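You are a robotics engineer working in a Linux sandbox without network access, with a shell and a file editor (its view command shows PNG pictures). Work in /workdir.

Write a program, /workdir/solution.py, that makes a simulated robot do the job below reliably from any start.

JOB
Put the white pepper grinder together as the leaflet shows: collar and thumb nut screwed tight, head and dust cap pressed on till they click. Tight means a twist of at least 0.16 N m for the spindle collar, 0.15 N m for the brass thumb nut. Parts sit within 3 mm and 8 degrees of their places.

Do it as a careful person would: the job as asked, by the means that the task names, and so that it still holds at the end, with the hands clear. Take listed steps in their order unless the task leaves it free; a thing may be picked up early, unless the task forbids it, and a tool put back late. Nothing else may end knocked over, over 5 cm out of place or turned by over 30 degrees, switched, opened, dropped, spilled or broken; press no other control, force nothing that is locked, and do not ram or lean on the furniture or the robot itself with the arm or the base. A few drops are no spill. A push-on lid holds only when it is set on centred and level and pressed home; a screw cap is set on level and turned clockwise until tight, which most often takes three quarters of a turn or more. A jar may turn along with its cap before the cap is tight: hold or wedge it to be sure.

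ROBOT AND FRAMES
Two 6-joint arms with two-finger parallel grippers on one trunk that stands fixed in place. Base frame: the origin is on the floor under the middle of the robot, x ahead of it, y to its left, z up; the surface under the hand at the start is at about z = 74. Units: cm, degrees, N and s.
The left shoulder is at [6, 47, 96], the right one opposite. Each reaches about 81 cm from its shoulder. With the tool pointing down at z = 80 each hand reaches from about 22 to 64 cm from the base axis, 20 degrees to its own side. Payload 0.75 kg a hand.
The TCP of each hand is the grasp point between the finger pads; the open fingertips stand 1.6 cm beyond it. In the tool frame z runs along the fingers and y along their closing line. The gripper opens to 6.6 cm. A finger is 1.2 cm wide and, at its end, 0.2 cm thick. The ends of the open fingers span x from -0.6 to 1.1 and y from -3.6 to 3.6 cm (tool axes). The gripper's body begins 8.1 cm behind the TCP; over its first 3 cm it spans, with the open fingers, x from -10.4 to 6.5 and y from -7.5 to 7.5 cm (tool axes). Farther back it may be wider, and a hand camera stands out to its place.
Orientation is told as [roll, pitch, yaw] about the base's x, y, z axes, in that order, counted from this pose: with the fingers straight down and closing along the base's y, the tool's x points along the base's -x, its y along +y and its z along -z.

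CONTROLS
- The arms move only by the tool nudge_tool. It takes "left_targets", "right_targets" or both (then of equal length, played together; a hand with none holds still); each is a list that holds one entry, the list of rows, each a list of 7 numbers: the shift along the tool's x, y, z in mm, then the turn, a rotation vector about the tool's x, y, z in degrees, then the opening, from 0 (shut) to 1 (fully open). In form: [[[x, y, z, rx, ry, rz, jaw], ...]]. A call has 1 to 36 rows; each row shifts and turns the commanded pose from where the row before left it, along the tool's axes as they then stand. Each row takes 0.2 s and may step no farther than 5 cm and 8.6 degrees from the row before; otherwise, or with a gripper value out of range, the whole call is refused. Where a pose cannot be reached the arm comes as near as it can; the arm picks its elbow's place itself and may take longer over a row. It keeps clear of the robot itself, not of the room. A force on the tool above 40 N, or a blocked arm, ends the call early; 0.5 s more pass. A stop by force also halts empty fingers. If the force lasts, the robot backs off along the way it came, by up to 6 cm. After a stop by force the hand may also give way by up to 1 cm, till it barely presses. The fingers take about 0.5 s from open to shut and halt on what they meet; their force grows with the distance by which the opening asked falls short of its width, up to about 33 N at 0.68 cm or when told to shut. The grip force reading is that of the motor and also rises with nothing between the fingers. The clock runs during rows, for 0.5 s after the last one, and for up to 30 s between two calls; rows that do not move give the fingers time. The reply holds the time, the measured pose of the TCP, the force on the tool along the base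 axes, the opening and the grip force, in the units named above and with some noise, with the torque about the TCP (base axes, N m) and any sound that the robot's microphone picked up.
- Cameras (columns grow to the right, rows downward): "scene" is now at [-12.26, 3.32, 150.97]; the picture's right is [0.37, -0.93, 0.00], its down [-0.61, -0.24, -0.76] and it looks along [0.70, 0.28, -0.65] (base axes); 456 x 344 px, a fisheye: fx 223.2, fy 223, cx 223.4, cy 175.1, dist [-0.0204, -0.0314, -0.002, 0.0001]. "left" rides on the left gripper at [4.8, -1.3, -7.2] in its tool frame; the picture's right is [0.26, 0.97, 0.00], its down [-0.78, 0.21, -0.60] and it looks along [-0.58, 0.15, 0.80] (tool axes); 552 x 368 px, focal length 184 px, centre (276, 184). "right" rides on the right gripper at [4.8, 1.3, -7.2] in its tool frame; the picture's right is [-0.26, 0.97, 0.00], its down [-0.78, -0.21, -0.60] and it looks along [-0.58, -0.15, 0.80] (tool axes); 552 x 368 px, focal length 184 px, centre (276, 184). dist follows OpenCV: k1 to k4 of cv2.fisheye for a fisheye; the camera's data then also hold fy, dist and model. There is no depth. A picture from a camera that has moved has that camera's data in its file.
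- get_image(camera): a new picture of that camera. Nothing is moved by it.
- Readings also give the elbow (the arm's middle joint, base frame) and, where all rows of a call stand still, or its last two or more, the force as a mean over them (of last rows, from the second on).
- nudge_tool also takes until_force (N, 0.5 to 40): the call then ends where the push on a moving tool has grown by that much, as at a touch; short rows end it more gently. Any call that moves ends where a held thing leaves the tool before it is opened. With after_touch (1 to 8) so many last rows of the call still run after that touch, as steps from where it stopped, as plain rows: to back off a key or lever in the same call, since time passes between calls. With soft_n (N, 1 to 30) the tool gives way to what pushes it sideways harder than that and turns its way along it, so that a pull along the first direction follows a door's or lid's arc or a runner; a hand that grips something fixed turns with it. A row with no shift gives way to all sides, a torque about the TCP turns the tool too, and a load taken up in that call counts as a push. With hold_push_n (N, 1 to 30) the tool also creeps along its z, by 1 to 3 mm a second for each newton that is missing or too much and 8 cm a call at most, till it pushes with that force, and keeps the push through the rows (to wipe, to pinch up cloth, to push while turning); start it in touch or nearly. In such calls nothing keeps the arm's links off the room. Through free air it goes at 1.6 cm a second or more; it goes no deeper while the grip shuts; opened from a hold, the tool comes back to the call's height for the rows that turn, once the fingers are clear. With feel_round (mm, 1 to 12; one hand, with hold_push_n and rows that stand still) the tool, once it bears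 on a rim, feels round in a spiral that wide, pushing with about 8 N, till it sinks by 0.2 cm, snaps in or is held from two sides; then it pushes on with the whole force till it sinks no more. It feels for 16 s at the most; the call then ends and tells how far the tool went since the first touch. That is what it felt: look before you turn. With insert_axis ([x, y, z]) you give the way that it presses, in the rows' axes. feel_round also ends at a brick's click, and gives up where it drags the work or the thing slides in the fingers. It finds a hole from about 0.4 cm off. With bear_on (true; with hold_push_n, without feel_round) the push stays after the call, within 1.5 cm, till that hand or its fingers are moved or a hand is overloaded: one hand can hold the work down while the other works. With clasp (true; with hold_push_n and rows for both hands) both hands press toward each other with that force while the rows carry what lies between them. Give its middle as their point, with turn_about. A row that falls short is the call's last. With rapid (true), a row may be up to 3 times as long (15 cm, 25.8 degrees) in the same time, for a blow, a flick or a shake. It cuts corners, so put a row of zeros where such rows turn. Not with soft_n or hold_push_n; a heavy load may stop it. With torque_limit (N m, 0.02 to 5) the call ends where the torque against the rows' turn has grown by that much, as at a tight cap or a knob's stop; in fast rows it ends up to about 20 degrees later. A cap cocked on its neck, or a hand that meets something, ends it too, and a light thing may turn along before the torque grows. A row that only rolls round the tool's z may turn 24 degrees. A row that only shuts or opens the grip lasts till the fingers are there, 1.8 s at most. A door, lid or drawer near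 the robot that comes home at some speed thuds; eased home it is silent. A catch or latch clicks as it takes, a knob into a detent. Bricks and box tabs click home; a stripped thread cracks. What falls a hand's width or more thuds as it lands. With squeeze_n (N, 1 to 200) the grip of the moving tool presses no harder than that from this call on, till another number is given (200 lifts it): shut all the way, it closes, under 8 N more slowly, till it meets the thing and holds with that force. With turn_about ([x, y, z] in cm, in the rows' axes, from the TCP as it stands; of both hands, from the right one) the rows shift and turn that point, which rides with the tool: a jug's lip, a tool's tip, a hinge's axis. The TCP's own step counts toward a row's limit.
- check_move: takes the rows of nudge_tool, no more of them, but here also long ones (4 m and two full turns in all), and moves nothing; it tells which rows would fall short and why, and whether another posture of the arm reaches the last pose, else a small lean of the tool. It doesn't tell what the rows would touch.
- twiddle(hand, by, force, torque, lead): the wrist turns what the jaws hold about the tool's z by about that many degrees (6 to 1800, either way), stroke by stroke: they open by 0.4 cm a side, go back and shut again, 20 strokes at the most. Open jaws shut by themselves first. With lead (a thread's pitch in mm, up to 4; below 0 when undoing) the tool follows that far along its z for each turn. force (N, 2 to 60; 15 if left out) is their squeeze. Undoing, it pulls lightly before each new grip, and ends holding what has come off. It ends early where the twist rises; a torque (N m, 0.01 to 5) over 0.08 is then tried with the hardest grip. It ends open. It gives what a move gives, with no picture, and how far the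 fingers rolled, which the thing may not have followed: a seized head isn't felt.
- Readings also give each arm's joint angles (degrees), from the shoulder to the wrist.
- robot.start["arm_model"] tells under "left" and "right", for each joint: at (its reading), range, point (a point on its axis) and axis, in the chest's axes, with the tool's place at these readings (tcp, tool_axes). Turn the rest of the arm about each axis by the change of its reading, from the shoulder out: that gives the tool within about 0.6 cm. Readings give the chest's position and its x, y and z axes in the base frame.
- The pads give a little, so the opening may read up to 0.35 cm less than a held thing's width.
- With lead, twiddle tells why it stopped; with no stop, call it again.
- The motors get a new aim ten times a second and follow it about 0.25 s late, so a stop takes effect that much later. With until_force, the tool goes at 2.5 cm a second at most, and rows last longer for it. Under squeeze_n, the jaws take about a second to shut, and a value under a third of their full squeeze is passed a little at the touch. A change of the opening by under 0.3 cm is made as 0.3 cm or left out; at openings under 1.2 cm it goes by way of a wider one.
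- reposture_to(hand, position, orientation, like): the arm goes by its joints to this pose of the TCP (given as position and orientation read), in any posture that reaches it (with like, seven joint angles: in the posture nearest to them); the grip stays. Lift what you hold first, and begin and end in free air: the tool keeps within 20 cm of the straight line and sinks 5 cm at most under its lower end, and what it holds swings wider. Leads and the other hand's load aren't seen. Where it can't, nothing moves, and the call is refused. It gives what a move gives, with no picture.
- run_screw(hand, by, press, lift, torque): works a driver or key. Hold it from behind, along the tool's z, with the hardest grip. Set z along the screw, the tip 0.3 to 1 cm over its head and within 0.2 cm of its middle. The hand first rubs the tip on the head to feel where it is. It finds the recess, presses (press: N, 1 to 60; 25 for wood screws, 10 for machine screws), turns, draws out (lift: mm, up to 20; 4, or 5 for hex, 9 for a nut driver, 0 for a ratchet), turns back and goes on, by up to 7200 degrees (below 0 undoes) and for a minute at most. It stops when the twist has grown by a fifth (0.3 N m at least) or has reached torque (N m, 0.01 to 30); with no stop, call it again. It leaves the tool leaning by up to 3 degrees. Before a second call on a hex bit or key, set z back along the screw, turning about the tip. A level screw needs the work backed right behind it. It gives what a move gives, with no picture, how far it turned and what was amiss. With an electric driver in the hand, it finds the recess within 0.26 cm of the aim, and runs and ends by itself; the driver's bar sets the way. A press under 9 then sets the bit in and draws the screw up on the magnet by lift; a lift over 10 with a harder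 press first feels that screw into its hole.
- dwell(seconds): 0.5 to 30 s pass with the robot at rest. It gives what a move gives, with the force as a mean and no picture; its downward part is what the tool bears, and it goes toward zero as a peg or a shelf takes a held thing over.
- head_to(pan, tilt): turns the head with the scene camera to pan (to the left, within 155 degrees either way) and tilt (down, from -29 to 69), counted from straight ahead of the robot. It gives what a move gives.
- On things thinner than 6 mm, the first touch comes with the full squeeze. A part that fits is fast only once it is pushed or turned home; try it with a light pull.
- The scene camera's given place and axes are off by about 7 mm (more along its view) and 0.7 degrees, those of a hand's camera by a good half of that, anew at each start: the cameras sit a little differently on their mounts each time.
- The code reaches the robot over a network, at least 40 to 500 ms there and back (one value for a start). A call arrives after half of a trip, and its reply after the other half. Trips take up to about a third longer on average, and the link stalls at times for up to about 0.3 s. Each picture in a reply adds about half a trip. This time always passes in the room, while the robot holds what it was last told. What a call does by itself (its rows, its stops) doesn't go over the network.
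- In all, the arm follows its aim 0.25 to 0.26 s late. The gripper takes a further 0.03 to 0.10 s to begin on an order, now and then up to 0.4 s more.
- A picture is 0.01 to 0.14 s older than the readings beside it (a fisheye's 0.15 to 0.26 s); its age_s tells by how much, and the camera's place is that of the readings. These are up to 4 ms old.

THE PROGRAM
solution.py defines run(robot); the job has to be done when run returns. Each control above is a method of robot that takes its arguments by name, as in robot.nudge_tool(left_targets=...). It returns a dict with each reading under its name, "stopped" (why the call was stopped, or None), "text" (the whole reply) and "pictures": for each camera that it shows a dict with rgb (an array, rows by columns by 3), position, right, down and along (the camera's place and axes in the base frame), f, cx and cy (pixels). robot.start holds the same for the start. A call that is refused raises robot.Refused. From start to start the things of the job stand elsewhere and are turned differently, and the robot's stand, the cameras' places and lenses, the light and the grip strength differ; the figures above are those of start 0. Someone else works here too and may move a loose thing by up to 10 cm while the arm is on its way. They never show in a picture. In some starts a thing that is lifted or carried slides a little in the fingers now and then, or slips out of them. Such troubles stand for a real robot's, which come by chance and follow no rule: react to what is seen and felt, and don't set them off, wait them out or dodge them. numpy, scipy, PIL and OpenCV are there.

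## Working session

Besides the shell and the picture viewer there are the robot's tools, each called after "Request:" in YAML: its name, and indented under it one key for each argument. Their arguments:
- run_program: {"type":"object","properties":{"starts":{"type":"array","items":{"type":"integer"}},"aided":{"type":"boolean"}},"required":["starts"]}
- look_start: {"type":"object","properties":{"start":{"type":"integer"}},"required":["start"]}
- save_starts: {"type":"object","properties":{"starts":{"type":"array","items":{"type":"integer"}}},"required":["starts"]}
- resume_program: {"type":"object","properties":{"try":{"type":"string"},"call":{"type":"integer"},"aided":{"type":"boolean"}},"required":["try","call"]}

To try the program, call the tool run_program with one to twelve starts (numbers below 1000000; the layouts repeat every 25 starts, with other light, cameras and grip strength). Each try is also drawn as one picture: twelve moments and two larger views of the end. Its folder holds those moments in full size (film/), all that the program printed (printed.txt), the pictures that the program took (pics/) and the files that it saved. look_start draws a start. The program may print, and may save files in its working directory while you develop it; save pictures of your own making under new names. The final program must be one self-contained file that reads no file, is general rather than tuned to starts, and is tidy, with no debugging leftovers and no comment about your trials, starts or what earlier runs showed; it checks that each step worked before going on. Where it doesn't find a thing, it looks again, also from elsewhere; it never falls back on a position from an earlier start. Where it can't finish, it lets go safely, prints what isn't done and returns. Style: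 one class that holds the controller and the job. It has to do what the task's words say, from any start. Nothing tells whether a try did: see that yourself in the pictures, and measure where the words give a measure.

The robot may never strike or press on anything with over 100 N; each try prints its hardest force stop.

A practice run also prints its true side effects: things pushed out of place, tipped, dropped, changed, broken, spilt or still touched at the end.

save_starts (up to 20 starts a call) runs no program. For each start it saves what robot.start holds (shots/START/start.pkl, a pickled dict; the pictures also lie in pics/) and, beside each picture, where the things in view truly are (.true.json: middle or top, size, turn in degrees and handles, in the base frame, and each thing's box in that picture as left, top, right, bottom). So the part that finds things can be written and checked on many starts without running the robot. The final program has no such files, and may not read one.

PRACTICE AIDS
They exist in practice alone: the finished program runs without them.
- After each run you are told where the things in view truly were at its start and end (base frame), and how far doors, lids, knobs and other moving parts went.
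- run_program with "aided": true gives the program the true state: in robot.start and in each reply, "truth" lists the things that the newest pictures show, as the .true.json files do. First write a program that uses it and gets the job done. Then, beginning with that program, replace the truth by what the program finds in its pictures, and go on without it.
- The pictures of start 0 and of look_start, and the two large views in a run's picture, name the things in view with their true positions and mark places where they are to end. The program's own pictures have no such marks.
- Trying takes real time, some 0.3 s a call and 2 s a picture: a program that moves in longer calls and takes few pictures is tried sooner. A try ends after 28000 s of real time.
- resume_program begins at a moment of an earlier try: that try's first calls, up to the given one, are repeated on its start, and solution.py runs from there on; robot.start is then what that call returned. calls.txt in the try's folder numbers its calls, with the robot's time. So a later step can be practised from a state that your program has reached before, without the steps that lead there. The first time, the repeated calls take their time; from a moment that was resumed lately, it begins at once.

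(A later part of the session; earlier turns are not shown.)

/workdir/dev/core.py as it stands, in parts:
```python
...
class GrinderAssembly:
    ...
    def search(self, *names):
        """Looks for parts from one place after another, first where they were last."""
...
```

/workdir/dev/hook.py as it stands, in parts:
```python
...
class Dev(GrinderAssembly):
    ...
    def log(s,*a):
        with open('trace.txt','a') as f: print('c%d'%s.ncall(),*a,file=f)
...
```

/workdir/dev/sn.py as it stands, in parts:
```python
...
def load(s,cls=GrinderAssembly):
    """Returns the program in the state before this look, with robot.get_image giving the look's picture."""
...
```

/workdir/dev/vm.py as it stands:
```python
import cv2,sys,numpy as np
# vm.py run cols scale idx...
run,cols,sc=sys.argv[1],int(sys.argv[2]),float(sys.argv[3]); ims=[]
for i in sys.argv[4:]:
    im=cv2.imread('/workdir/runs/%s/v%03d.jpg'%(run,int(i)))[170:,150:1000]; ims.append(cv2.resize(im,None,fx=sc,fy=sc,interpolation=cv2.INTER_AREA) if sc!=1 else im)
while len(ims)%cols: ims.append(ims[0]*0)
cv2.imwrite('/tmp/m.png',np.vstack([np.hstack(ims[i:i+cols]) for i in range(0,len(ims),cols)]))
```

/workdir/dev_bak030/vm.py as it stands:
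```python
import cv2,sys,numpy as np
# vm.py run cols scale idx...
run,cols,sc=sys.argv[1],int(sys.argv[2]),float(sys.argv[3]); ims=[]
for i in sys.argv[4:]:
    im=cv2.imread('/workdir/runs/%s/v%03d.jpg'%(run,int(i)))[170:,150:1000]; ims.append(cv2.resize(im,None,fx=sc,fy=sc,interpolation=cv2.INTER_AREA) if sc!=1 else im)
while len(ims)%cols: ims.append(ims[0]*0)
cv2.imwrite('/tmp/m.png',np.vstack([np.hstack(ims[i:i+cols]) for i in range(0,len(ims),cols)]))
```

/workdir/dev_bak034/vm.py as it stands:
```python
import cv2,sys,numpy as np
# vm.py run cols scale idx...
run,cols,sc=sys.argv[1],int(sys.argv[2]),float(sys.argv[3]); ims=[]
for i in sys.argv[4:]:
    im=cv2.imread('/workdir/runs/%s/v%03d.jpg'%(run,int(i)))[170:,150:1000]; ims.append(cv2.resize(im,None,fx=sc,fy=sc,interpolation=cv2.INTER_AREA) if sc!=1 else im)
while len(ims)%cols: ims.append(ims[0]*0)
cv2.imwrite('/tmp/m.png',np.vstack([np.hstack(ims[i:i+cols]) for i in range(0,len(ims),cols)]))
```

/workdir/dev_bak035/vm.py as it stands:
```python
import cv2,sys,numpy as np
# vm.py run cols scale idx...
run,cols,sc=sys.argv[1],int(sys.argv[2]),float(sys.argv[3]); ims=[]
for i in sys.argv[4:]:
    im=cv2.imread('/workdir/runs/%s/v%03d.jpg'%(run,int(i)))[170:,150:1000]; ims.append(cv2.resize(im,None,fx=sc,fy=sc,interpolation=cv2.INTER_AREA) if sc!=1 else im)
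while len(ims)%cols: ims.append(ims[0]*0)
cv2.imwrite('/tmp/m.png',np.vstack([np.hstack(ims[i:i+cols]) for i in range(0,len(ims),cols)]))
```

```bash
cd /workdir && cut -c1-200 runs/035_start201/trace.txt | grep -v "^c[0-9]* grip" | sed -n 12,100p
```

```text
c12 spot cap 0.59 [ 59.43 -21.5   74.4 ] (array([ 60. , -21.4,  74.4]), 0)
c12 look right v1 head 0.40/2/0.00 nut 0.59/0/0.00 cap 0.72/0/0.00
c12 === FIT jar
c16 look left v2 collar 0.55/1/0.58 ring 0.80/1/0.81 jar 0.41/2/0.00
c18 look left v3 collar 0.56/1/0.63 ring 0.76/0/0.80 jar 0.33/0/0.00
c20 look left v4 ring 0.77/0/0.83 head 0.57/1/0.57 jar 0.38/0/0.00
c22 look left v5 ring 0.70/0/0.71 head 0.47/1/0.58 jar 0.48/2/0.00
c23 take left jar True 4.81 32.6 [52.79  5.49 74.01] (array([52.9,  5.4, 74. ]), 0)
c28 DROP jar A [46.2   3.68 75.36]
c29 TROUBLE in fit ('jar',)
c35 === FIT jar
c37 spot jar 0.28 [45.98  3.65 74.  ] (array([46. ,  3.6, 74. ]), 0)
c37 look left v6 collar 0.57/0/0.54 ring 0.70/0/0.83 spring 0.46/0/0.28 jar 0.45/0/0.00
c40 look left v7 collar 0.56/1/0.58 ring 0.68/0/0.81 jar 0.43/0/0.00
c42 look left v8 collar 0.50/1/0.60 ring 0.70/0/0.76 jar 0.36/0/0.00
c44 look left v9 collar 0.56/0/0.61 ring 0.63/0/0.77 jar 0.43/0/0.00
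c47 look left v10 ring 0.64/0/0.49 jar 0.45/2/0.00
c48 take left jar True 4.77 33.2 [45.91  3.61 74.01] (array([46. ,  3.6, 74. ]), 0)
c52 look left v11 jar 0.29/1/0.00
c61 look left v12 jar 0.46/1/0.00
c63 look left v13 jar 0.36/0/0.00
c65 === DONE jar (array([0., 0., 0.]), 0, 'jar', array([33.3, -0.3, 74. ]), 0)
c65 === FIT collar
c68 look right v14 jar 0.21/6/0.00
c70 look left v15 collar 0.55/2/0.54 ring 0.71/0/0.73 cone 0.77/0/0.72 spring 0.45/1/0.54
c72 look left v16 collar 0.51/0/0.51 ring 0.75/0/0.74 cone 0.81/0/0.70 spring 0.35/0/0.48
c74 look left v17 collar 0.49/1/0.53 ring 0.67/1/0.74 cone 0.81/0/0.69 spring 0.46/1/0.53
c77 look left v18 collar 0.40/2/0.44 ring 0.52/1/0.65 spring 0.44/1/0.49
c78 take left collar True 4.85 32.3 [51.96 17.28 74.41] (array([52.1, 17.1, 74.4]), 0)
c81 look right v19 !collar 0.32/11/0.00 jar 0.16/2/0.00
c83 look left v20 collar 0.37/0/0.57 ring 0.68/0/0.79 cone 0.79/0/0.60 !jar 0.05/2/0.00 spring 0.55/0/0.28
c85 look right v21 !collar 0.14/1/-0.05 jar 0.16/1/0.00
c86 look left v22 collar 0.39/0/0.54 !jar 0.00/0/0.00
c87 look right v23 !collar 0.16/1/-0.05 jar 0.15/1/0.00
c89 look left v24 collar 0.39/0/0.54 !jar 0.00/0/0.00
c90 look right v25 !collar 0.24/9/0.03 jar 0.18/1/0.00
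c90 aligned collar [-0.   -0.04 10.11] (array([7.2, 6.2, 9.9]), 1, 'jar', array([26.2, -6.6, 74. ]), 0)
c91 lower collar to 8.96 [0.17 0.06 8.96] [1.5, -1.3, 4.7]
c95 look left v26 !collar 0.08/6/0.04 !jar 0.00/0/0.00
c96 look right v27 !collar 0.24/3/0.12 jar 0.19/1/0.00
c98 look left v28 !collar 0.04/5/-0.01 !jar 0.00/0/0.00
c99 look right v29 !collar 0.25/10/0.15 jar 0.20/0/0.00
c101 look left v30 !collar 0.18/18/0.18 !jar 0.00/0/0.00
c102 look right v31 !collar 0.30/14/0.29 jar 0.22/0/0.00
c104 look left v32 !collar 0.32/12/0.50 !jar 0.00/0/0.00
c105 look right v33 !collar 0.32/4/0.28 jar 0.20/0/0.00
c105 sits collar None (8.28, 9.1) [5. 5. 0.] tilt 0 (array([7.4, 6.4, 0. ]), 0, 'jar', array([26.2, -6.6, 74. ]), 0)
c105 TROUBLE in fit ('collar',)
c113 === FIT collar
c115 spot collar 0.00 False (array([33.6, -0.2, 74. ]), 0)
c115 look left v34 !jar 0.00/0/0.00 spring 0.59/0/0.20
c117 spot collar 0.00 False (array([33.6, -0.2, 74. ]), 0)
c117 look left v35 cone 0.67/0/0.67 ring 0.63/0/0.75 spring 0.43/1/0.18
c120 spot collar 0.09 [ 76.57 -25.68  77.09] (array([33.6, -0.2, 74. ]), 0)
c120 look right v36 head 0.58/2/0.68 nut 0.62/0/0.68 cap 0.82/0/0.82
c123 spot collar 0.00 False (array([33.6, -0.2, 74. ]), 0)
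c123 look left v37 ring 0.73/1/0.77 cone 0.71/0/0.72
c126 spot collar 0.00 False (array([33.6, -0.2, 74. ]), 0)
c126 look right v38 head 0.66/5/0.64 cap 0.75/1/0.82
c129 spot collar 0.00 False (array([33.6, -0.2, 74. ]), 0)
c129 look left v39 cone 0.71/0/0.74 ring 0.71/0/0.79 spring 0.38/0/0.24
c132 spot collar 0.11 [ 76.94 -24.91  76.51] (array([33.6, -0.2, 74. ]), 0)
c132 look right v40 nut 0.56/1/0.67 head 0.53/1/0.70 cap 0.76/0/0.83
c135 spot collar 0.00 False (array([33.6, -0.2, 74. ]), 0)
c135 look left v41 !spring 0.39/0/0.11 !jar 0.00/0/0.00
c138 spot collar 0.07 [26.05 -8.41 77.09] (array([33.6, -0.2, 74. ]), 0)
c138 look right v42 head 0.50/2/0.66
c141 spot collar 0.00 False (array([33.6, -0.2, 74. ]), 0)
c141 look left v43 !jar 0.00/0/0.00
c144 spot collar 0.09 [26.42 -8.11 77.09] (array([33.6, -0.2, 74. ]), 0)
c144 look right v44 !jar 0.07/1/0.00
c147 spot collar 0.00 False (array([33.6, -0.2, 74. ]), 0)
c147 look left v45 ring 0.74/2/0.81 cone 0.79/0/0.85
c150 spot collar 0.00 False (array([33.6, -0.2, 74. ]), 0)
c150 look right v46 cap 0.86/1/0.95
c153 spot collar 0.00 False (array([33.6, -0.2, 74. ]), 0)
c153 look left v47 
c156 spot collar 0.00 False (array([33.6, -0.2, 74. ]), 0)
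c156 look right v48 
c159 spot collar 0.00 False (array([33.6, -0.2, 74. ]), 0)
c159 look left v49 
c162 spot collar 0.00 False (array([33.6, -0.2, 74. ]), 0)
c162 look right v50 
c165 spot collar 0.00 False (array([33.6, -0.2, 74. ]), 0)
c165 look left v51 cone 0.76/0/0.70
c168 spot collar 0.03 [ 62.58 -34.75  77.09] (array([33.6, -0.2, 74. ]), 0)
c168 look right v52 
c171 spot collar 0.02 [17.99 39.52 77.09] (array([33.6, -0.2, 74. ]), 0)
c171 look left v53 
```

View /workdir/runs/035_start201/film.png

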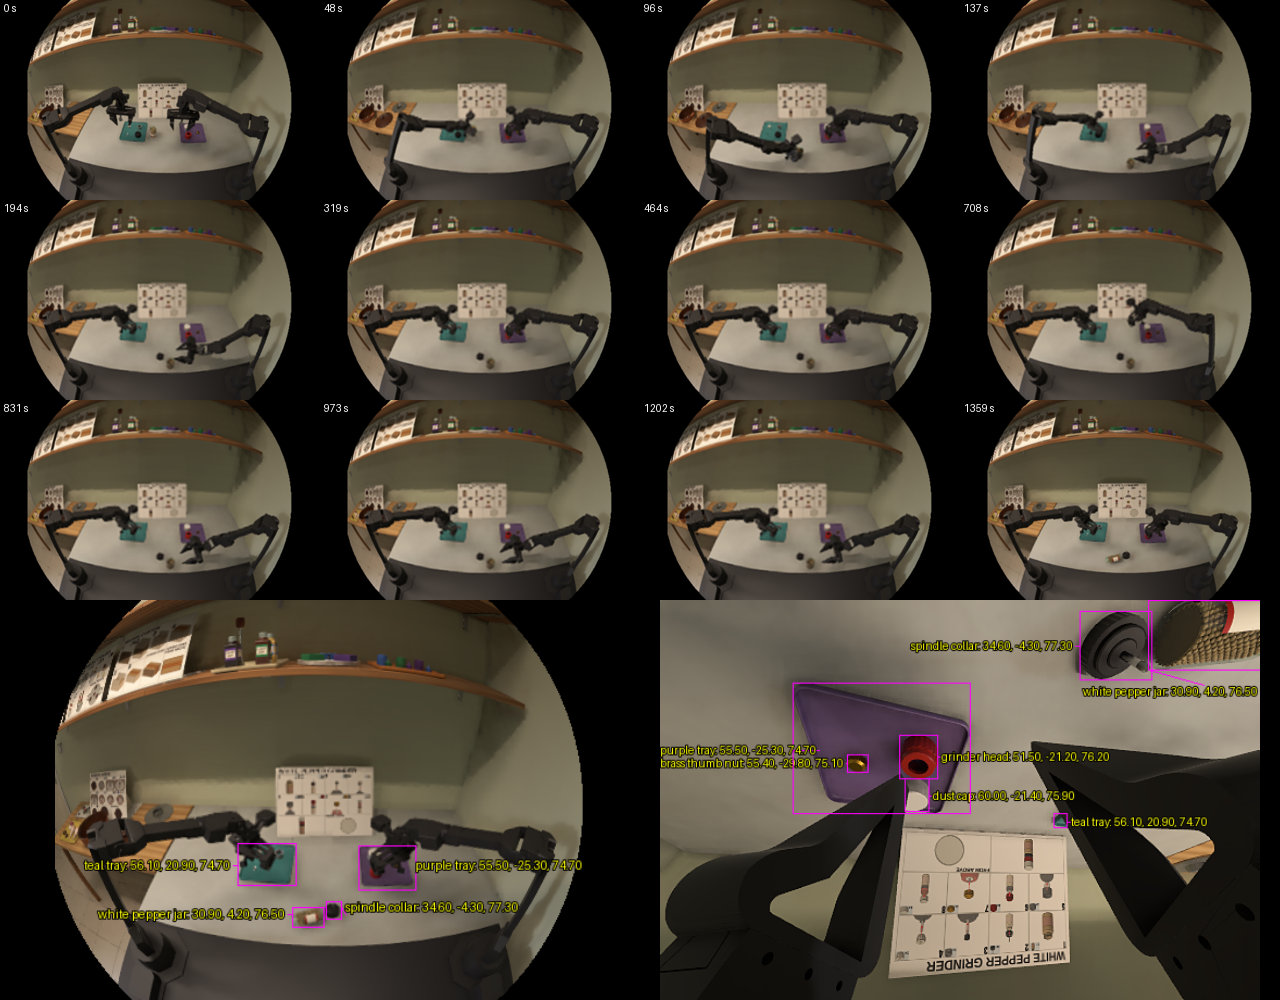

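```bash
cd /workdir && python dev/vm.py 035_start201 2 0.7 14 20 21 22; cat > /tmp/mv.py <<'E'
import pickle,glob,numpy as np,re
np.set_printoptions(precision=1,suppress=True)
for f in sorted(glob.glob('/workdir/runs/0[23][0-9]_start*/log.pkl')):
    if not re.search('028|030|034|035',f): continue
    L=pickle.load(open(f,'rb')); last={}; R=None; near={}
    for i,(n,k,o) in enumerate(L):
        if 'left_position' in o:
            R=o
            for name,(p,j) in last.items():
                for h in('left','right'):
                    if np.linalg.norm(np.array(o[h+'_position'])-p)<4.5: near[name]=i
        for t in o.get('truth') or []:
            p=np.array(t['centre']); name=t['name']
            if name in last and np.linalg.norm(p-last[name][0])>1.5 and near.get(name,-9)<last[name][1]-1 and abs(p[2]-last[name][0][2])<.3:
                print(f.split('/')[3],name,'calls',last[name][1],i,'t',R['time'],last[name][0],p,'%.1f'%np.linalg.norm(p-last[name][0]))
            last[name]=p,i
E
python /tmp/mv.py
```

```text
028_start100 white pepper jar calls 13 14 t 33.0 [47.6 -5.7 78.8] [44.  -9.6 78.8] 5.3
028_start100 spindle collar calls 57 58 t 118.1 [41.3 11.  88.9] [33.2  0.3 88.8] 13.4
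028_start100 ring burr calls 250 251 t 508.2 [41.2 11.4 92.3] [33.4  0.4 92. ] 13.5
028_start100 grinder head calls 284 285 t 579.5 [ 41.6 -10.8  93. ] [33.4  0.3 93.2] 13.8
028_start100 brass thumb nut calls 330 331 t 670.6 [ 41.5 -11.   92.1] [33.5  0.  92.2] 13.6
028_start101 spindle collar calls 49 50 t 94.7 [41.7 10.2 89. ] [33.3 -0.6 88.8] 13.7
028_start101 coil spring calls 158 159 t 318.1 [41.7 11.  91.6] [33.8 -0.1 91.3] 13.6
028_start101 grinder head calls 264 265 t 506.0 [ 41.8 -11.6  93. ] [33.9 -0.2 93.2] 13.9
028_start102 coil spring calls 194 195 t 450.9 [42.1 10.8 92. ] [34.4 -0.3 91.7] 13.5
028_start102 cone burr calls 213 214 t 492.0 [63.2 36.8 75.2] [58.1 41.4 75.2] 6.9
028_start102 ring burr calls 268 269 t 620.2 [41.9 10.8 92.1] [34.3 -0.3 91.9] 13.5
028_start102 grinder head calls 305 306 t 703.9 [ 42.  -11.3  93. ] [34.2 -0.4 93.2] 13.4
028_start103 spindle collar calls 116 117 t 244.8 [41.3 10.5 88.6] [33.4 -0.7 88.7] 13.7
028_start103 coil spring calls 235 236 t 505.1 [42.4 10.1 91.9] [34.4 -0.8 91.8] 13.5
028_start103 ring burr calls 312 313 t 660.2 [42.2  9.7 92.6] [34.  -1.3 92.3] 13.7
028_start103 grinder head calls 365 366 t 757.5 [ 42.  -11.7  93. ] [34.3 -0.8 93.1] 13.3
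028_start103 brass thumb nut calls 423 424 t 862.9 [ 41.8 -12.   91.8] [34.3 -0.9 92.1] 13.4
028_start104 white pepper jar calls 15 16 t 39.4 [54.6 -4.8 78.8] [ 55.9 -12.9  78.8] 8.2
028_start104 coil spring calls 181 182 t 417.2 [41.2 11.5 91.7] [33.4  0.4 91.5] 13.6
028_start104 ring burr calls 268 269 t 594.0 [41.5 11.3 92.5] [33.4  0.3 92.3] 13.7
028_start104 grinder head calls 304 305 t 675.7 [ 41.7 -10.8  92.9] [33.8  0.1 93. ] 13.5
028_start104 brass thumb nut calls 356 357 t 784.6 [ 41.6 -11.2  91.8] [33.8 -0.1 92. ] 13.6
028_start105 spindle collar calls 64 65 t 141.0 [40.8  9.8 89. ] [32.7 -1.1 88.9] 13.6
028_start105 coil spring calls 176 177 t 377.4 [41.3  9.9 91.6] [33.  -0.9 91.6] 13.6
028_start105 cone burr calls 215 216 t 448.2 [41.5  9.5 92.5] [33.3 -1.4 92.2] 13.6
028_start105 grinder head calls 292 293 t 595.9 [ 41.1 -12.5  92.7] [33.2 -1.2 93. ] 13.8
028_start105 brass thumb nut calls 341 342 t 689.9 [ 41.1 -12.1  92. ] [33.3 -1.  92. ] 13.6
028_start107 coil spring calls 194 195 t 369.1 [42.4 10.6 91.7] [34.3 -0.2 91.6] 13.5
028_start107 ring burr calls 274 275 t 508.0 [42.3 10.6 91.9] [34.2 -0.5 92. ] 13.7
028_start107 grinder head calls 328 329 t 596.7 [ 42.1 -11.9  92.8] [34.4 -0.7 92.9] 13.6
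028_start107 brass thumb nut calls 388 389 t 696.7 [ 42.3 -12.   91.9] [34.7 -0.6 92.1] 13.7
028_start107 white pepper jar calls 654 655 t 1222.3 [35.8  5.2 76.5] [38.8  8.1 76.5] 4.2
028_start107 cone burr calls 654 655 t 1222.3 [39.8 14.2 76.4] [41.9 17.4 76.4] 3.8
028_start107 spindle collar calls 654 655 t 1222.3 [38.5 11.4 76.5] [41.  14.6 76.5] 4.1
028_start107 grinder head calls 654 655 t 1222.3 [38.7 11.9 76.5] [41.1 15.1 76.5] 4.0
028_start108 white pepper jar calls 51 52 t 106.8 [33.2  0.9 78.8] [34.  -5.7 78.8] 6.6
028_start108 spindle collar calls 100 101 t 201.1 [41.4 12.  88.2] [33.2  0.8 88.1] 13.9
028_start108 cone burr calls 257 258 t 511.9 [41.5 11.6 92.1] [33.6  0.5 91.8] 13.6
028_start108 grinder head calls 327 328 t 643.7 [ 41.1 -10.6  92.9] [33.2  0.7 93.2] 13.8
028_start108 brass thumb nut calls 380 381 t 737.2 [ 41.2 -10.7  91.7] [33.3  0.4 92. ] 13.6
028_start108 spindle collar calls 484 485 t 945.2 [33.3  0.8 85.7] [33.6 -1.2 85.8] 2.0
028_start109 white pepper jar calls 55 56 t 105.5 [33.6  0.8 78.8] [25.7 -1.  78.8] 8.1
028_start110 spindle collar calls 53 54 t 103.8 [41.2 10.3 88.8] [33.  -0.7 88.7] 13.7
028_start110 coil spring calls 167 168 t 327.8 [41.6 10.5 91.5] [33.6 -0.6 91.6] 13.7
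028_start110 cone burr calls 199 200 t 386.2 [41.6 10.  92. ] [33.7 -0.8 91.9] 13.4
028_start110 ring burr calls 245 246 t 458.9 [41.6 10.1 92.2] [33.7 -0.8 92. ] 13.5
028_start110 dust cap calls 374 375 t 689.2 [ 61.3 -12.3  75.9] [ 62.4 -13.5  75.9] 1.6
028_start110 purple tray calls 374 375 t 689.2 [ 55.9 -14.8  74.7] [ 56.9 -16.   74.7] 1.6
028_start111 spindle collar calls 375 376 t 688.2 [41.2 10.5 88.5] [33.4 -0.6 88.7] 13.6
028_start111 coil spring calls 497 498 t 927.5 [41.7 10.4 91.5] [33.8 -0.6 91.6] 13.5
028_start111 cone burr calls 529 530 t 986.2 [41.8 10.1 92. ] [33.8 -0.9 91.9] 13.6
028_start111 ring burr calls 561 562 t 1042.3 [41.6 10.1 92.1] [33.7 -1.  92.1] 13.6
028_start111 grinder head calls 598 599 t 1112.6 [ 42.  -12.4  92.9] [33.8 -1.4 93. ] 13.7
028_start111 brass thumb nut calls 818 819 t 1447.4 [ 42.4 -11.7  91.7] [34.7 -0.8 91.4] 13.3
030_start108 spindle collar calls 62 63 t 128.2 [41.5 12.4 88.9] [33.3  1.4 88.7] 13.7
030_start108 coil spring calls 180 181 t 362.9 [41.6 12.9 91.8] [33.8  1.7 91.6] 13.6
030_start108 cone burr calls 214 215 t 420.3 [41.7 12.4 92.1] [33.9  1.5 91.8] 13.4
030_start108 grinder head calls 285 286 t 536.7 [41.8 -9.2 92.4] [33.6  1.8 92.7] 13.7
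030_start108 brass thumb nut calls 336 337 t 618.4 [41.6 -9.2 91.6] [33.7  1.7 91.6] 13.5
030_start108 dust cap calls 488 489 t 961.2 [41.6 -9.8 93.1] [33.4  1.1 93.1] 13.6
030_start109 spindle collar calls 64 65 t 120.9 [41.8 12.2 88.7] [33.8  0.6 88.6] 14.1
030_start109 grinder head calls 301 302 t 523.9 [ 42.  -10.   92.6] [33.8  0.9 92.6] 13.6
030_start109 brass thumb nut calls 413 414 t 691.9 [ 41.9 -10.3  91.5] [33.9  0.6 91.6] 13.5
030_start109 dust cap calls 572 573 t 1051.8 [ 41.5 -11.5  93.1] [33.4 -0.6 93.1] 13.6
030_start110 spindle collar calls 57 58 t 108.5 [41.  10.3 88.6] [33.1 -1.1 88.8] 13.9
030_start110 ring burr calls 248 249 t 449.1 [41.3  9.8 92. ] [33.1 -0.9 92.1] 13.5
030_start110 grinder head calls 285 286 t 510.8 [ 40.7 -11.8  92.8] [32.9 -0.8 92.7] 13.5
030_start110 brass thumb nut calls 347 348 t 598.1 [ 40.8 -11.8  91.7] [32.9 -0.6 91.4] 13.7
030_start110 dust cap calls 508 509 t 948.6 [ 40.5 -12.2  93.3] [32.7 -1.  93. ] 13.7
030_start125 dust cap calls 526 527 t 1033.8 [ 40.7 -11.   92.7] [32.8 -0.2 92.8] 13.4
030_start126 coil spring calls 169 170 t 324.2 [41.5 10.9 91.8] [33.2 -0.1 91.6] 13.8
030_start126 ring burr calls 241 242 t 436.0 [41.3 10.8 92.3] [33.4 -0.3 92. ] 13.6
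030_start126 grinder head calls 277 278 t 496.0 [ 41.1 -11.   92.6] [33.   0.  92.6] 13.7
030_start126 brass thumb nut calls 328 329 t 574.9 [ 41.1 -11.   91.4] [33.2 -0.1 91.5] 13.5
030_start126 dust cap calls 485 486 t 923.7 [ 41.  -11.7  93.2] [33.  -0.6 93.2] 13.7
030_start127 spindle collar calls 65 66 t 131.8 [42.1 10.6 88.8] [33.9 -0.4 88.6] 13.7
030_start127 coil spring calls 188 189 t 376.7 [42.1 11.2 91.9] [34.3 -0.3 91.7] 13.9
030_start127 grinder head calls 319 320 t 584.8 [ 42.2 -10.8  92.8] [34.   0.1 92.6] 13.6
030_start127 brass thumb nut calls 395 396 t 692.7 [ 42.4 -11.   91.5] [34.2 -0.1 91.8] 13.6
030_start127 dust cap calls 561 562 t 1059.1 [ 41.4 -12.1  92.5] [33.6 -1.4 92.8] 13.2
030_start128 spindle collar calls 60 61 t 142.8 [41.7  9.9 88.9] [33.7 -1.  88.8] 13.5
030_start128 coil spring calls 184 185 t 421.7 [42.  10.3 91.7] [34.4 -0.8 91.5] 13.5
030_start128 ring burr calls 296 297 t 633.1 [42.5  9.6 92.7] [34.4 -1.4 92.6] 13.7
030_start128 grinder head calls 338 339 t 716.3 [ 42.  -11.6  92.7] [33.9 -0.6 92.7] 13.7
030_start128 brass thumb nut calls 393 394 t 820.5 [ 41.8 -11.6  91.5] [34.  -0.6 91.7] 13.5
030_start128 dust cap calls 548 549 t 1229.3 [ 42.  -12.2  93. ] [33.8 -1.1 93.1] 13.8
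030_start129 spindle collar calls 56 57 t 115.2 [41.1 11.6 89. ] [33.   0.5 88.9] 13.7
030_start129 coil spring calls 177 178 t 373.8 [41.2 11.8 91.7] [33.2  0.9 91.5] 13.5
030_start130 spindle collar calls 71 72 t 136.6 [40.6 10.3 88.9] [32.6 -0.8 88.8] 13.7
030_start130 coil spring calls 189 190 t 355.7 [41.  10.6 91.5] [32.6 -0.3 91.5] 13.8
030_start130 cone burr calls 226 227 t 413.2 [41.1 10.6 92.1] [32.5 -0.5 91.9] 14.0
030_start130 ring burr calls 262 263 t 466.3 [40.9 10.3 92.5] [32.8 -0.5 92.2] 13.5
030_start130 grinder head calls 299 300 t 526.4 [ 40.2 -11.2  92.5] [32.6 -0.4 92.6] 13.2
030_start132 coil spring calls 182 183 t 384.4 [41.7 11.  91.8] [34.  -0.2 91.6] 13.6
030_start132 cone burr calls 219 220 t 451.1 [41.7 10.6 92.2] [34.2 -0.4 91.9] 13.3
030_start132 grinder head calls 299 300 t 592.9 [ 41.7 -11.1  92.3] [33.7 -0.4 92.4] 13.4
030_start132 brass thumb nut calls 359 360 t 697.1 [ 41.9 -11.1  91.5] [33.8 -0.4 91.6] 13.4
030_start132 dust cap calls 552 553 t 1172.7 [ 41.9 -11.9  93. ] [33.7 -1.3 93.3] 13.4
030_start137 spindle collar calls 56 57 t 108.3 [41.3  9.7 88.9] [33.  -1.1 88.9] 13.6
030_start137 coil spring calls 173 174 t 340.4 [41.7 10.  91.8] [33.6 -1.1 91.6] 13.7
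030_start137 cone burr calls 214 215 t 402.2 [41.7  9.6 92.1] [33.5 -1.3 91.8] 13.6
030_start137 grinder head calls 287 288 t 519.9 [ 41.1 -11.9  92.5] [33.2 -1.  92.4] 13.5
030_start137 brass thumb nut calls 350 351 t 612.1 [ 41.2 -12.   91.4] [33.5 -1.  91.7] 13.4
030_start137 dust cap calls 514 515 t 994.2 [ 41.3 -12.5  93. ] [33.2 -1.4 93.1] 13.7
034_start175 coil spring calls 208 209 t 384.4 [40.4 11.7 91.6] [32.7  0.6 91.8] 13.5
034_start175 cone burr calls 260 261 t 467.6 [40.8 11.  92.2] [32.9  0.  91.9] 13.5
034_start175 brass thumb nut calls 423 424 t 761.9 [ 40.6 -10.7  91.6] [32.6  0.4 91.5] 13.7
034_start175 dust cap calls 593 594 t 1143.5 [ 40.5 -11.4  93.3] [32.4 -0.3 93.4] 13.7
034_start176 spindle collar calls 66 67 t 137.7 [41.1 10.3 88.9] [33.  -0.7 88.7] 13.7
034_start176 coil spring calls 183 184 t 366.3 [41.1 10.9 91.7] [33.  -0.3 91.4] 13.8
034_start176 coil spring calls 282 283 t 526.8 [40.8 10.9 91.3] [32.6  0.  91.2] 13.6
034_start176 ring burr calls 352 353 t 662.5 [40.9 10.7 92. ] [32.7  0.  92.1] 13.5
034_start176 grinder head calls 395 396 t 747.0 [ 40.8 -11.3  92.7] [32.7 -0.3 92.7] 13.7
034_start176 brass thumb nut calls 446 447 t 848.8 [ 40.8 -11.3  91.7] [32.8 -0.2 91.5] 13.7
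034_start177 spindle collar calls 80 81 t 197.6 [41.4 10.2 88.8] [33.6 -0.6 88.7] 13.3
034_start177 coil spring calls 197 198 t 480.7 [42.  10.7 92. ] [34.1 -0.4 91.8] 13.6
034_start177 ring burr calls 291 292 t 688.8 [42.  10.6 92.5] [34.3 -0.7 92.2] 13.7
034_start177 grinder head calls 329 330 t 784.4 [ 42.  -10.9  92.8] [33.8 -0.4 92.8] 13.3
034_start177 brass thumb nut calls 394 395 t 925.7 [ 41.7 -11.3  91.8] [33.7 -0.5 91.7] 13.4
034_start177 dust cap calls 561 562 t 1380.9 [ 41.7 -12.2  92.9] [33.7 -1.3 93.1] 13.5
034_start178 spindle collar calls 49 50 t 110.9 [51.7 30.4 77.7] [56.2 33.8 77.7] 5.6
034_start178 spindle collar calls 66 67 t 152.3 [41.5 10.2 89. ] [33.5 -0.8 88.8] 13.6
034_start178 coil spring calls 188 189 t 427.4 [42.  10.1 92. ] [33.9 -1.  91.8] 13.7
034_start178 grinder head calls 326 327 t 730.0 [ 41.8 -11.5  92.7] [33.7 -0.7 92.8] 13.5
034_start178 brass thumb nut calls 387 388 t 857.9 [ 41.7 -11.6  91.6] [33.7 -0.8 91.6] 13.4
034_start178 dust cap calls 543 544 t 1269.8 [ 41.7 -12.   93.1] [33.8 -1.2 93.1] 13.4
034_start179 spindle collar calls 61 62 t 114.2 [41.5 11.6 89. ] [33.6  0.7 88.7] 13.5
034_start179 coil spring calls 171 172 t 325.1 [51.2 23.6 74.9] [52.4 18.3 74.9] 5.4
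034_start179 coil spring calls 195 196 t 372.2 [41.4 12.  91.6] [33.6  0.9 91.6] 13.6
034_start179 cone burr calls 234 235 t 437.2 [41.6 11.7 91.9] [33.7  0.7 92. ] 13.5
034_start179 ring burr calls 273 274 t 508.5 [41.5 11.8 92. ] [33.6  0.7 92.1] 13.6
034_start179 grinder head calls 325 326 t 622.1 [41.6 -9.9 92.5] [33.4  0.9 92.5] 13.6
034_start179 brass thumb nut calls 414 415 t 810.8 [ 41.4 -10.1  91.6] [33.4  0.8 91.5] 13.5
034_start179 dust cap calls 578 579 t 1199.6 [ 41.  -10.9  93. ] [33.   0.2 93. ] 13.7
034_start180 spindle collar calls 56 57 t 112.2 [52.1 20.5 77.7] [54.8 19.4 77.7] 2.9
034_start180 spindle collar calls 81 82 t 163.1 [40.9  9.6 88.8] [32.8 -1.1 88.7] 13.4
034_start180 coil spring calls 196 197 t 391.5 [41.4  9.8 91.7] [33.3 -1.2 91.4] 13.7
034_start180 grinder head calls 324 325 t 623.3 [ 41.  -12.1  92.7] [33.1 -1.  92.6] 13.6
034_start180 brass thumb nut calls 377 378 t 722.5 [ 41.  -12.3  91.7] [33.3 -1.4 91.6] 13.3
034_start180 dust cap calls 538 539 t 1094.8 [ 41.1 -13.   93. ] [33.  -2.2 93.1] 13.5
034_start181 spindle collar calls 65 66 t 139.5 [41.3 10.4 88.8] [33.4 -0.3 88.9] 13.3
034_start181 coil spring calls 182 183 t 404.9 [42.2 10.9 92.1] [34.1 -0.4 91.8] 13.9
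034_start181 ring burr calls 257 258 t 558.5 [42.1 10.2 92.6] [34.1 -0.7 92.3] 13.5
034_start181 grinder head calls 298 299 t 646.4 [ 41.5 -11.2  92.7] [33.8 -0.4 92.6] 13.3
034_start181 brass thumb nut calls 361 362 t 771.4 [ 41.6 -11.3  91.7] [33.6 -0.4 91.5] 13.5
034_start181 dust cap calls 529 530 t 1182.6 [ 41.5 -12.1  92.6] [33.6 -1.3 92.8] 13.4
034_start182 spindle collar calls 76 77 t 166.6 [41.9 10.5 89. ] [33.8 -0.6 88.8] 13.7
034_start182 coil spring calls 199 200 t 424.7 [42.1 10.6 91.8] [34.3 -0.5 91.5] 13.6
034_start182 cone burr calls 237 238 t 500.4 [42.2 10.5 92.1] [34.3 -0.7 91.8] 13.7
034_start182 grinder head calls 332 333 t 687.7 [ 42.2 -11.3  92.5] [34.1 -0.3 92.6] 13.7
034_start182 brass thumb nut calls 380 381 t 788.0 [ 42.3 -11.3  91.6] [34.  -0.5 91.5] 13.6
034_start182 dust cap calls 549 550 t 1230.0 [ 42.  -12.   92.9] [34.1 -1.2 93.1] 13.4
034_start183 spindle collar calls 65 66 t 128.1 [41.8 11.9 88.8] [33.4  1.2 88.7] 13.6
034_start183 cone burr calls 225 226 t 436.4 [41.6 12.5 92.2] [33.6  1.5 92.1] 13.6
034_start183 grinder head calls 295 296 t 576.9 [41.4 -9.2 92.6] [33.2  2.  92.8] 13.9
034_start183 dust cap calls 521 522 t 1068.0 [41.2 -9.4 93.1] [33.4  1.4 93.2] 13.3
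034_start184 spindle collar calls 59 60 t 139.2 [42.2 11.8 88.7] [33.9  0.5 88.6] 14.0
034_start184 grinder head calls 281 282 t 640.7 [ 52.  -12.9  76.2] [ 50.6 -15.5  76.2] 3.0
034_start184 grinder head calls 305 306 t 698.2 [41.9 -9.9 92.6] [33.8  1.  92.6] 13.6
034_start184 brass thumb nut calls 365 366 t 826.4 [ 41.9 -10.2  91.5] [34.   0.9 91.3] 13.6
034_start184 dust cap calls 527 528 t 1245.6 [ 41.9 -10.7  93. ] [33.9  0.2 93.2] 13.5
034_start185 spindle collar calls 50 51 t 105.0 [51.5 28.  77.7] [57.3 31.8 77.7] 6.9
034_start185 spindle collar calls 66 67 t 143.3 [40.9 10.3 88.8] [32.8 -0.7 88.9] 13.7
034_start185 coil spring calls 187 188 t 390.6 [41.2  9.8 91.5] [32.9 -1.1 91.4] 13.7
034_start185 cone burr calls 223 224 t 458.0 [41.1  9.7 91.9] [32.9 -1.2 91.8] 13.6
034_start185 grinder head calls 296 297 t 609.1 [ 40.8 -11.8  92.8] [32.9 -0.9 92.7] 13.5
034_start185 brass thumb nut calls 361 362 t 736.9 [ 40.8 -11.8  91.7] [33.  -0.9 91.8] 13.4
034_start186 spindle collar calls 64 65 t 130.7 [41.6 10.1 88.8] [33.8 -0.6 88.7] 13.2
034_start186 coil spring calls 200 201 t 402.2 [42.9 10.3 91.7] [35.  -1.1 91.4] 13.9
034_start186 ring burr calls 308 309 t 592.3 [42.8 10.  92.2] [35.  -1.  91.9] 13.5
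034_start186 grinder head calls 360 361 t 699.1 [ 42.6 -11.7  92.5] [34.9 -1.2 92.6] 13.0
034_start186 brass thumb nut calls 445 446 t 886.6 [ 42.4 -12.3  91.6] [34.8 -1.2 91.7] 13.5
034_start186 dust cap calls 603 604 t 1264.2 [ 42.5 -13.   92.9] [34.8 -2.3 92.9] 13.2
035_start200 spindle collar calls 82 83 t 163.3 [41.5 11.6 89.1] [33.3  0.7 88.8] 13.6
035_start200 cone burr calls 262 263 t 536.2 [41.2 11.7 91.7] [33.2  0.8 91.6] 13.5
035_start200 grinder head calls 372 373 t 772.1 [ 41.4 -10.   92.5] [33.4  1.  92.6] 13.6
035_start200 dust cap calls 491 492 t 997.6 [ 62.6 -21.4  77.1] [52.6 -5.5 77.1] 18.8
035_start200 purple tray calls 491 492 t 997.6 [ 59.3 -26.4  75.8] [ 52.3 -11.5  75.9] 16.5
035_start201 white pepper jar calls 65 66 t 120.0 [33.3 -0.3 78.8] [29.1 -4.1 78.8] 5.7
035_start201 white pepper jar calls 66 67 t 121.2 [29.1 -4.1 78.8] [26.2 -6.6 78.8] 3.8
035_start201 spindle collar calls 556 557 t 1334.3 [33.7 -0.1 77.3] [34.4 -3.3 77.3] 3.3
035_start202 cone burr calls 290 291 t 583.8 [41.6 11.  91.6] [33.4  0.  91.5] 13.7
035_start202 ring burr calls 327 328 t 650.4 [41.4 11.  92.1] [33.5  0.  91.9] 13.5
035_start202 brass thumb nut calls 461 462 t 926.2 [ 41.5 -10.9  74.7] [36.5 -6.8 74.7] 6.5
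035_start202 brass thumb nut calls 493 494 t 1007.6 [ 41.5 -11.3  91.3] [33.4 -0.1 91.6] 13.8
035_start202 dust cap calls 657 658 t 1389.9 [ 41.2 -11.6  93.6] [33.1 -0.7 93.8] 13.6
035_start203 spindle collar calls 100 101 t 253.3 [41.4 10.3 88.6] [33.6 -0.7 88.7] 13.5
035_start203 cone burr calls 257 258 t 588.7 [42.  10.7 92.5] [34.1 -0.5 92.3] 13.7
035_start203 ring burr calls 312 313 t 685.4 [42.  10.9 92.5] [34.  -0.1 92.2] 13.6
035_start203 grinder head calls 350 351 t 764.8 [ 41.6 -10.9  92.8] [33.6  0.2 92.7] 13.7
035_start203 brass thumb nut calls 407 408 t 881.1 [ 41.4 -10.9  91.5] [33.5  0.1 91.7] 13.5
035_start203 dust cap calls 579 580 t 1293.2 [ 41.4 -10.5  93.1] [33.6  0.3 93.3] 13.3
035_start204 spindle collar calls 123 124 t 282.6 [40.8 11.6 88.8] [32.7  0.5 88.6] 13.7
035_start204 coil spring calls 234 235 t 524.7 [40.6 11.8 91.6] [32.8  0.8 91.5] 13.5
035_start205 spindle collar calls 74 75 t 189.1 [41.6  9.8 88.7] [33.5 -1.1 88.8] 13.6
035_start205 cone burr calls 300 301 t 719.1 [48.6 17.  75.2] [53.9 20.1 75.2] 6.1
035_start205 cone burr calls 331 332 t 815.7 [41.5 10.  91.6] [33.6 -0.9 91.6] 13.5
035_start205 ring burr calls 365 366 t 896.2 [41.6 10.1 92. ] [33.3 -0.9 91.9] 13.8
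035_start205 grinder head calls 400 401 t 988.0 [ 41.4 -11.9  92.6] [33.4 -0.9 92.5] 13.6
035_start205 brass thumb nut calls 485 486 t 1200.8 [ 41.3 -12.   91.5] [33.4 -1.4 91.5] 13.2
035_start205 dust cap calls 651 652 t 1654.2 [ 41.5 -12.8  93.1] [33.7 -1.9 93. ] 13.4
035_start206 spindle collar calls 88 89 t 188.6 [41.5 10.5 88.9] [33.5 -0.3 88.8] 13.4
035_start206 coil spring calls 208 209 t 454.7 [42.2 11.1 91.7] [34.4  0.1 91.7] 13.5
035_start206 cone burr calls 299 300 t 639.2 [42.1 11.  91.7] [33.7  0.1 91.6] 13.8
035_start206 ring burr calls 345 346 t 724.2 [41.8 10.8 92.1] [33.9  0.  91.8] 13.4
035_start206 grinder head calls 383 384 t 806.3 [ 41.9 -11.   92.8] [33.9 -0.1 92.6] 13.5
035_start206 brass thumb nut calls 476 477 t 1013.7 [ 41.8 -11.   91.3] [34.  -0.2 91.6] 13.3
035_start207 cone burr calls 284 285 t 647.2 [42.  10.6 91.6] [34.1 -0.3 91.5] 13.5
035_start207 ring burr calls 329 330 t 745.3 [42.  10.8 91.9] [34.1 -0.1 91.8] 13.5
035_start207 grinder head calls 369 370 t 832.7 [ 42.2 -11.   92.4] [34.1 -0.1 92.5] 13.6
035_start207 brass thumb nut calls 430 431 t 960.8 [ 42.1 -11.2  91.3] [34.2 -0.4 91.5] 13.4
035_start208 spindle collar calls 122 123 t 247.0 [41.8 10.7 88.9] [34.  -0.5 88.8] 13.6
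035_start208 grinder head calls 381 382 t 829.9 [ 41.9 -11.1  92.5] [33.9 -0.2 92.6] 13.5
035_start208 brass thumb nut calls 436 437 t 944.8 [ 41.9 -11.4  91.7] [34.  -0.4 91.7] 13.5
035_start209 white pepper jar calls 18 19 t 49.4 [57.1 -0.7 78.8] [64.8 -2.2 78.8] 7.8
035_start210 spindle collar calls 64 65 t 140.7 [41.5 10.  88.8] [33.2 -0.8 88.8] 13.6
035_start210 coil spring calls 183 184 t 385.0 [41.7 10.1 91.8] [33.6 -1.1 91.5] 13.8
035_start210 cone burr calls 255 256 t 530.6 [41.5 10.2 91.6] [33.3 -0.9 91.4] 13.8
035_start210 ring burr calls 290 291 t 595.9 [41.3 10.  92. ] [33.3 -0.8 91.7] 13.4
035_start210 grinder head calls 373 374 t 775.8 [ 41.  -11.8  92.5] [33.4 -0.9 92.6] 13.3
035_start210 brass thumb nut calls 426 427 t 873.1 [ 41.2 -11.9  91.8] [33.3 -1.  91.5] 13.5
035_start210 dust cap calls 612 613 t 1315.1 [ 41.1 -12.1  93.1] [33.1 -1.  93.1] 13.7
035_start211 spindle collar calls 131 132 t 284.4 [41.2 10.4 88.9] [33.2 -0.4 88.9] 13.4
035_start211 cone burr calls 295 296 t 610.7 [42.3 10.2 92.6] [34.4 -0.6 92.4] 13.4
035_start211 grinder head calls 384 385 t 774.8 [ 41.9 -11.1  92.8] [33.6 -0.2 92.5] 13.7
035_start211 brass thumb nut calls 500 501 t 1018.5 [ 41.8 -11.3  91.2] [33.5 -0.2 91.4] 13.9
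035_start211 dust cap calls 669 670 t 1399.2 [ 41.5 -12.2  93.2] [33.8 -1.3 93. ] 13.3
```

View /tmp/m.png

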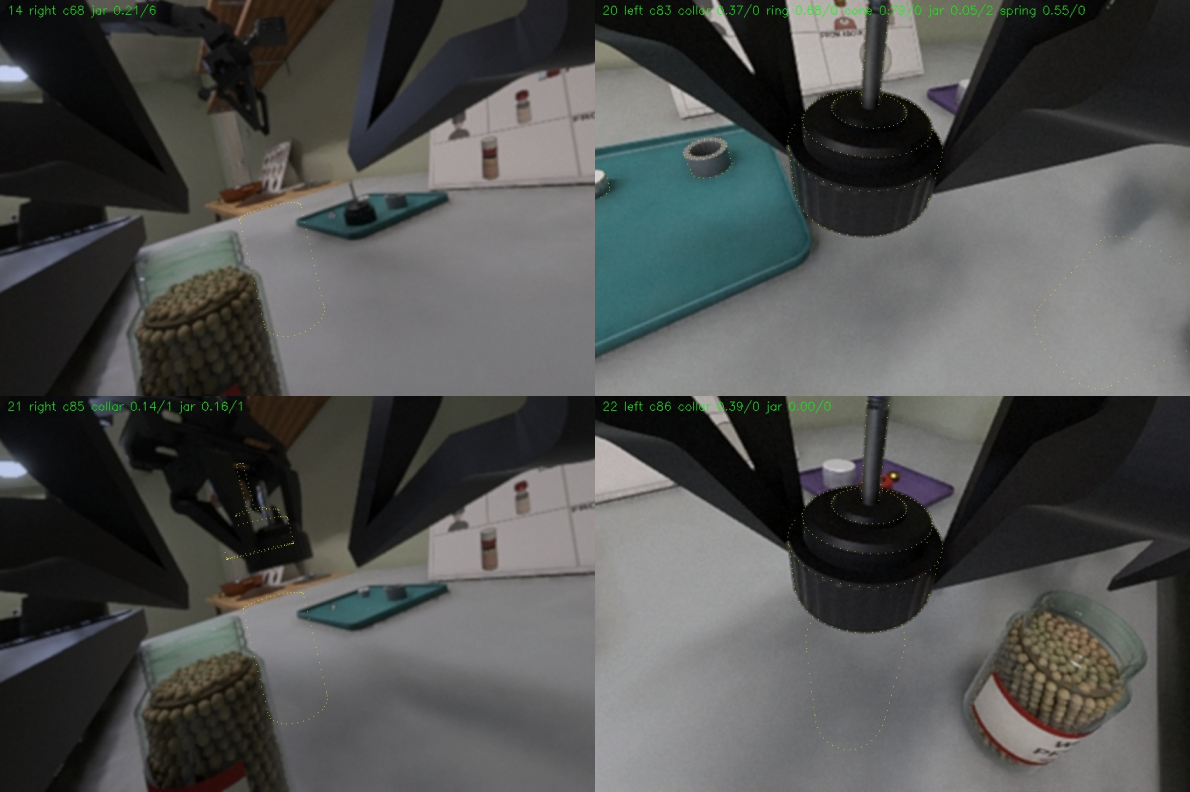

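```bash
cd /workdir && awk '/c241 TROUBLE/,0' runs/035_start201/trace.txt | cut -c1-150 | awk 'NR<32 || NR>150' | tail -75
```

```text
c478 grip ('right', 'jar') [93.21 52.  ]
c481 spot jar 0.14 [28.33 -7.11 74.  ] (array([26.2, -6.6, 74. ]), 0)
c481 look right v143 !collar 0.14/4/0.00 !jar 0.11/10/0.00
c481 take right jar False 6.59 0.0 [26.54 -6.31 74.  ] (array([26.2, -6.6, 74. ]), 0)
c485 spot jar 0.26 [26.56 -6.3  74.  ] (array([26.2, -6.6, 74. ]), 0)
c485 look right v144 collar 0.43/0/0.35 jar 0.39/0/0.00
c485 grip ('right', 'jar') [93.22 52.  ]
c485 grip ('right', 'jar') [93.22 52.  ]
c488 spot jar 0.14 [28.3  -7.19 74.  ] (array([26.2, -6.6, 74. ]), 0)
c488 look right v145 !collar 0.14/1/-0.07 !jar 0.11/10/0.00
c488 take right jar False 6.59 0.0 [26.54 -6.3  74.  ] (array([26.2, -6.6, 74. ]), 0)
c492 spot jar 0.26 [26.57 -6.31 74.  ] (array([26.2, -6.6, 74. ]), 0)
c492 look right v146 collar 0.44/0/0.37 jar 0.39/0/0.00
c492 grip ('right', 'jar') [93.18 52.  ]
c492 grip ('right', 'jar') [93.18 52.  ]
c495 spot jar 0.16 [28.31 -7.19 74.  ] (array([26.2, -6.6, 74. ]), 0)
c495 look right v147 !collar 0.11/3/-0.02 !jar 0.10/8/0.00
c495 take right jar False 6.59 0.1 [26.57 -6.31 74.  ] (array([26.2, -6.6, 74. ]), 0)
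c499 spot jar 0.29 [26.53 -6.34 74.  ] (array([26.2, -6.6, 74. ]), 0)
c499 look right v148 collar 0.43/0/0.36 jar 0.44/0/0.00
c499 grip ('right', 'jar') [93.22 52.  ]
c499 grip ('right', 'jar') [93.22 52.  ]
c502 spot jar 0.13 [28.31 -7.09 74.  ] (array([26.2, -6.6, 74. ]), 0)
c502 look right v149 !collar 0.11/3/-0.02 !jar 0.09/10/0.00
c502 take right jar False 6.59 0.0 [26.52 -6.34 74.  ] (array([26.2, -6.6, 74. ]), 0)
c506 spot jar 0.27 [26.57 -6.29 74.  ] (array([26.2, -6.6, 74. ]), 0)
c506 look right v150 collar 0.44/0/0.37 jar 0.40/0/0.00
c506 grip ('right', 'jar') [93.18 52.  ]
c506 grip ('right', 'jar') [93.18 52.  ]
c509 spot jar 0.15 [28.28 -7.17 74.  ] (array([26.2, -6.6, 74. ]), 0)
c509 look right v151 !collar 0.12/1/-0.05 !jar 0.10/8/0.00
c509 take right jar False 6.59 0.0 [26.57 -6.3  74.  ] (array([26.2, -6.6, 74. ]), 0)
c513 spot jar 0.24 [26.58 -6.27 74.  ] (array([26.2, -6.6, 74. ]), 0)
c513 look right v152 collar 0.42/0/0.36 jar 0.37/0/0.00
c513 grip ('right', 'jar') [93.2 52. ]
c513 grip ('right', 'jar') [93.2 52. ]
c516 spot jar 0.14 [28.31 -7.16 74.  ] (array([26.2, -6.6, 74. ]), 0)
c516 look right v153 !collar 0.10/4/-0.01 !jar 0.09/9/0.00
c516 take right jar False 6.59 0.0 [26.57 -6.27 74.  ] (array([26.2, -6.6, 74. ]), 0)
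c520 spot jar 0.29 [26.55 -6.31 74.  ] (array([26.2, -6.6, 74. ]), 0)
c520 look right v154 collar 0.44/0/0.35 jar 0.43/0/0.00
c520 grip ('right', 'jar') [93.2 52. ]
c520 grip ('right', 'jar') [93.2 52. ]
c523 spot jar 0.14 [28.32 -7.16 74.  ] (array([26.2, -6.6, 74. ]), 0)
c523 look right v155 !collar 0.12/0/-0.08 !jar 0.10/10/0.00
c523 take right jar False 6.59 0.1 [26.55 -6.31 74.  ] (array([26.2, -6.6, 74. ]), 0)
c527 spot jar 0.28 [26.51 -6.33 74.  ] (array([26.2, -6.6, 74. ]), 0)
c527 look right v156 collar 0.45/0/0.36 jar 0.44/0/0.00
c527 grip ('right', 'jar') [93.23 52.  ]
c527 grip ('right', 'jar') [93.23 52.  ]
c530 spot jar 0.15 [28.31 -7.17 74.  ] (array([26.2, -6.6, 74. ]), 0)
c530 look right v157 !collar 0.12/5/0.01 !jar 0.10/9/0.00
c530 take right jar False 6.59 0.0 [26.52 -6.32 74.  ] (array([26.2, -6.6, 74. ]), 0)
c534 spot jar 0.27 [26.56 -6.31 74.  ] (array([26.2, -6.6, 74. ]), 0)
c534 look right v158 collar 0.43/0/0.34 jar 0.40/0/0.00
c534 grip ('right', 'jar') [93.19 52.  ]
c534 grip ('right', 'jar') [93.19 52.  ]
c537 spot jar 0.13 [28.29 -7.19 74.  ] (array([26.2, -6.6, 74. ]), 0)
c537 look right v159 !collar 0.10/5/0.01 !jar 0.10/8/0.00
c537 take right jar False 6.59 0.0 [26.56 -6.31 74.  ] (array([26.2, -6.6, 74. ]), 0)
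c541 spot jar 0.28 [26.56 -6.31 74.  ] (array([26.2, -6.6, 74. ]), 0)
c541 look right v160 collar 0.42/0/0.36 jar 0.41/0/0.00
c541 grip ('right', 'jar') [93.21 52.  ]
c541 grip ('right', 'jar') [93.21 52.  ]
c544 spot jar 0.17 [28.3  -7.18 74.  ] (array([26.2, -6.6, 74. ]), 0)
c544 look right v161 !collar 0.13/0/-0.06 jar 0.32/1/0.00
c544 grip ('right', 'jar') [90.72 52.  ]
c546 look right v162 !collar 0.08/2/0.00 jar 0.32/13/0.00
c548 look right v163 !collar 0.18/5/0.09 jar 0.27/12/0.00
c550 look right v164 !collar 0.16/0/0.10 jar 0.34/15/0.00
c551 take right jar True 4.81 33.0 [27.68 -7.37 73.99] (array([26.7, -6.6, 74. ]), 0)
c555 look right v165 !collar 0.31/9/0.22 jar 0.40/2/0.00
c564 look right v166 !collar 0.08/3/-0.01 !jar 0.07/1/0.00
c566 look right v167 !collar 0.12/6/0.14 !jar 0.08/0/0.00
c568 TROUBLE in fit ('collar',)
```

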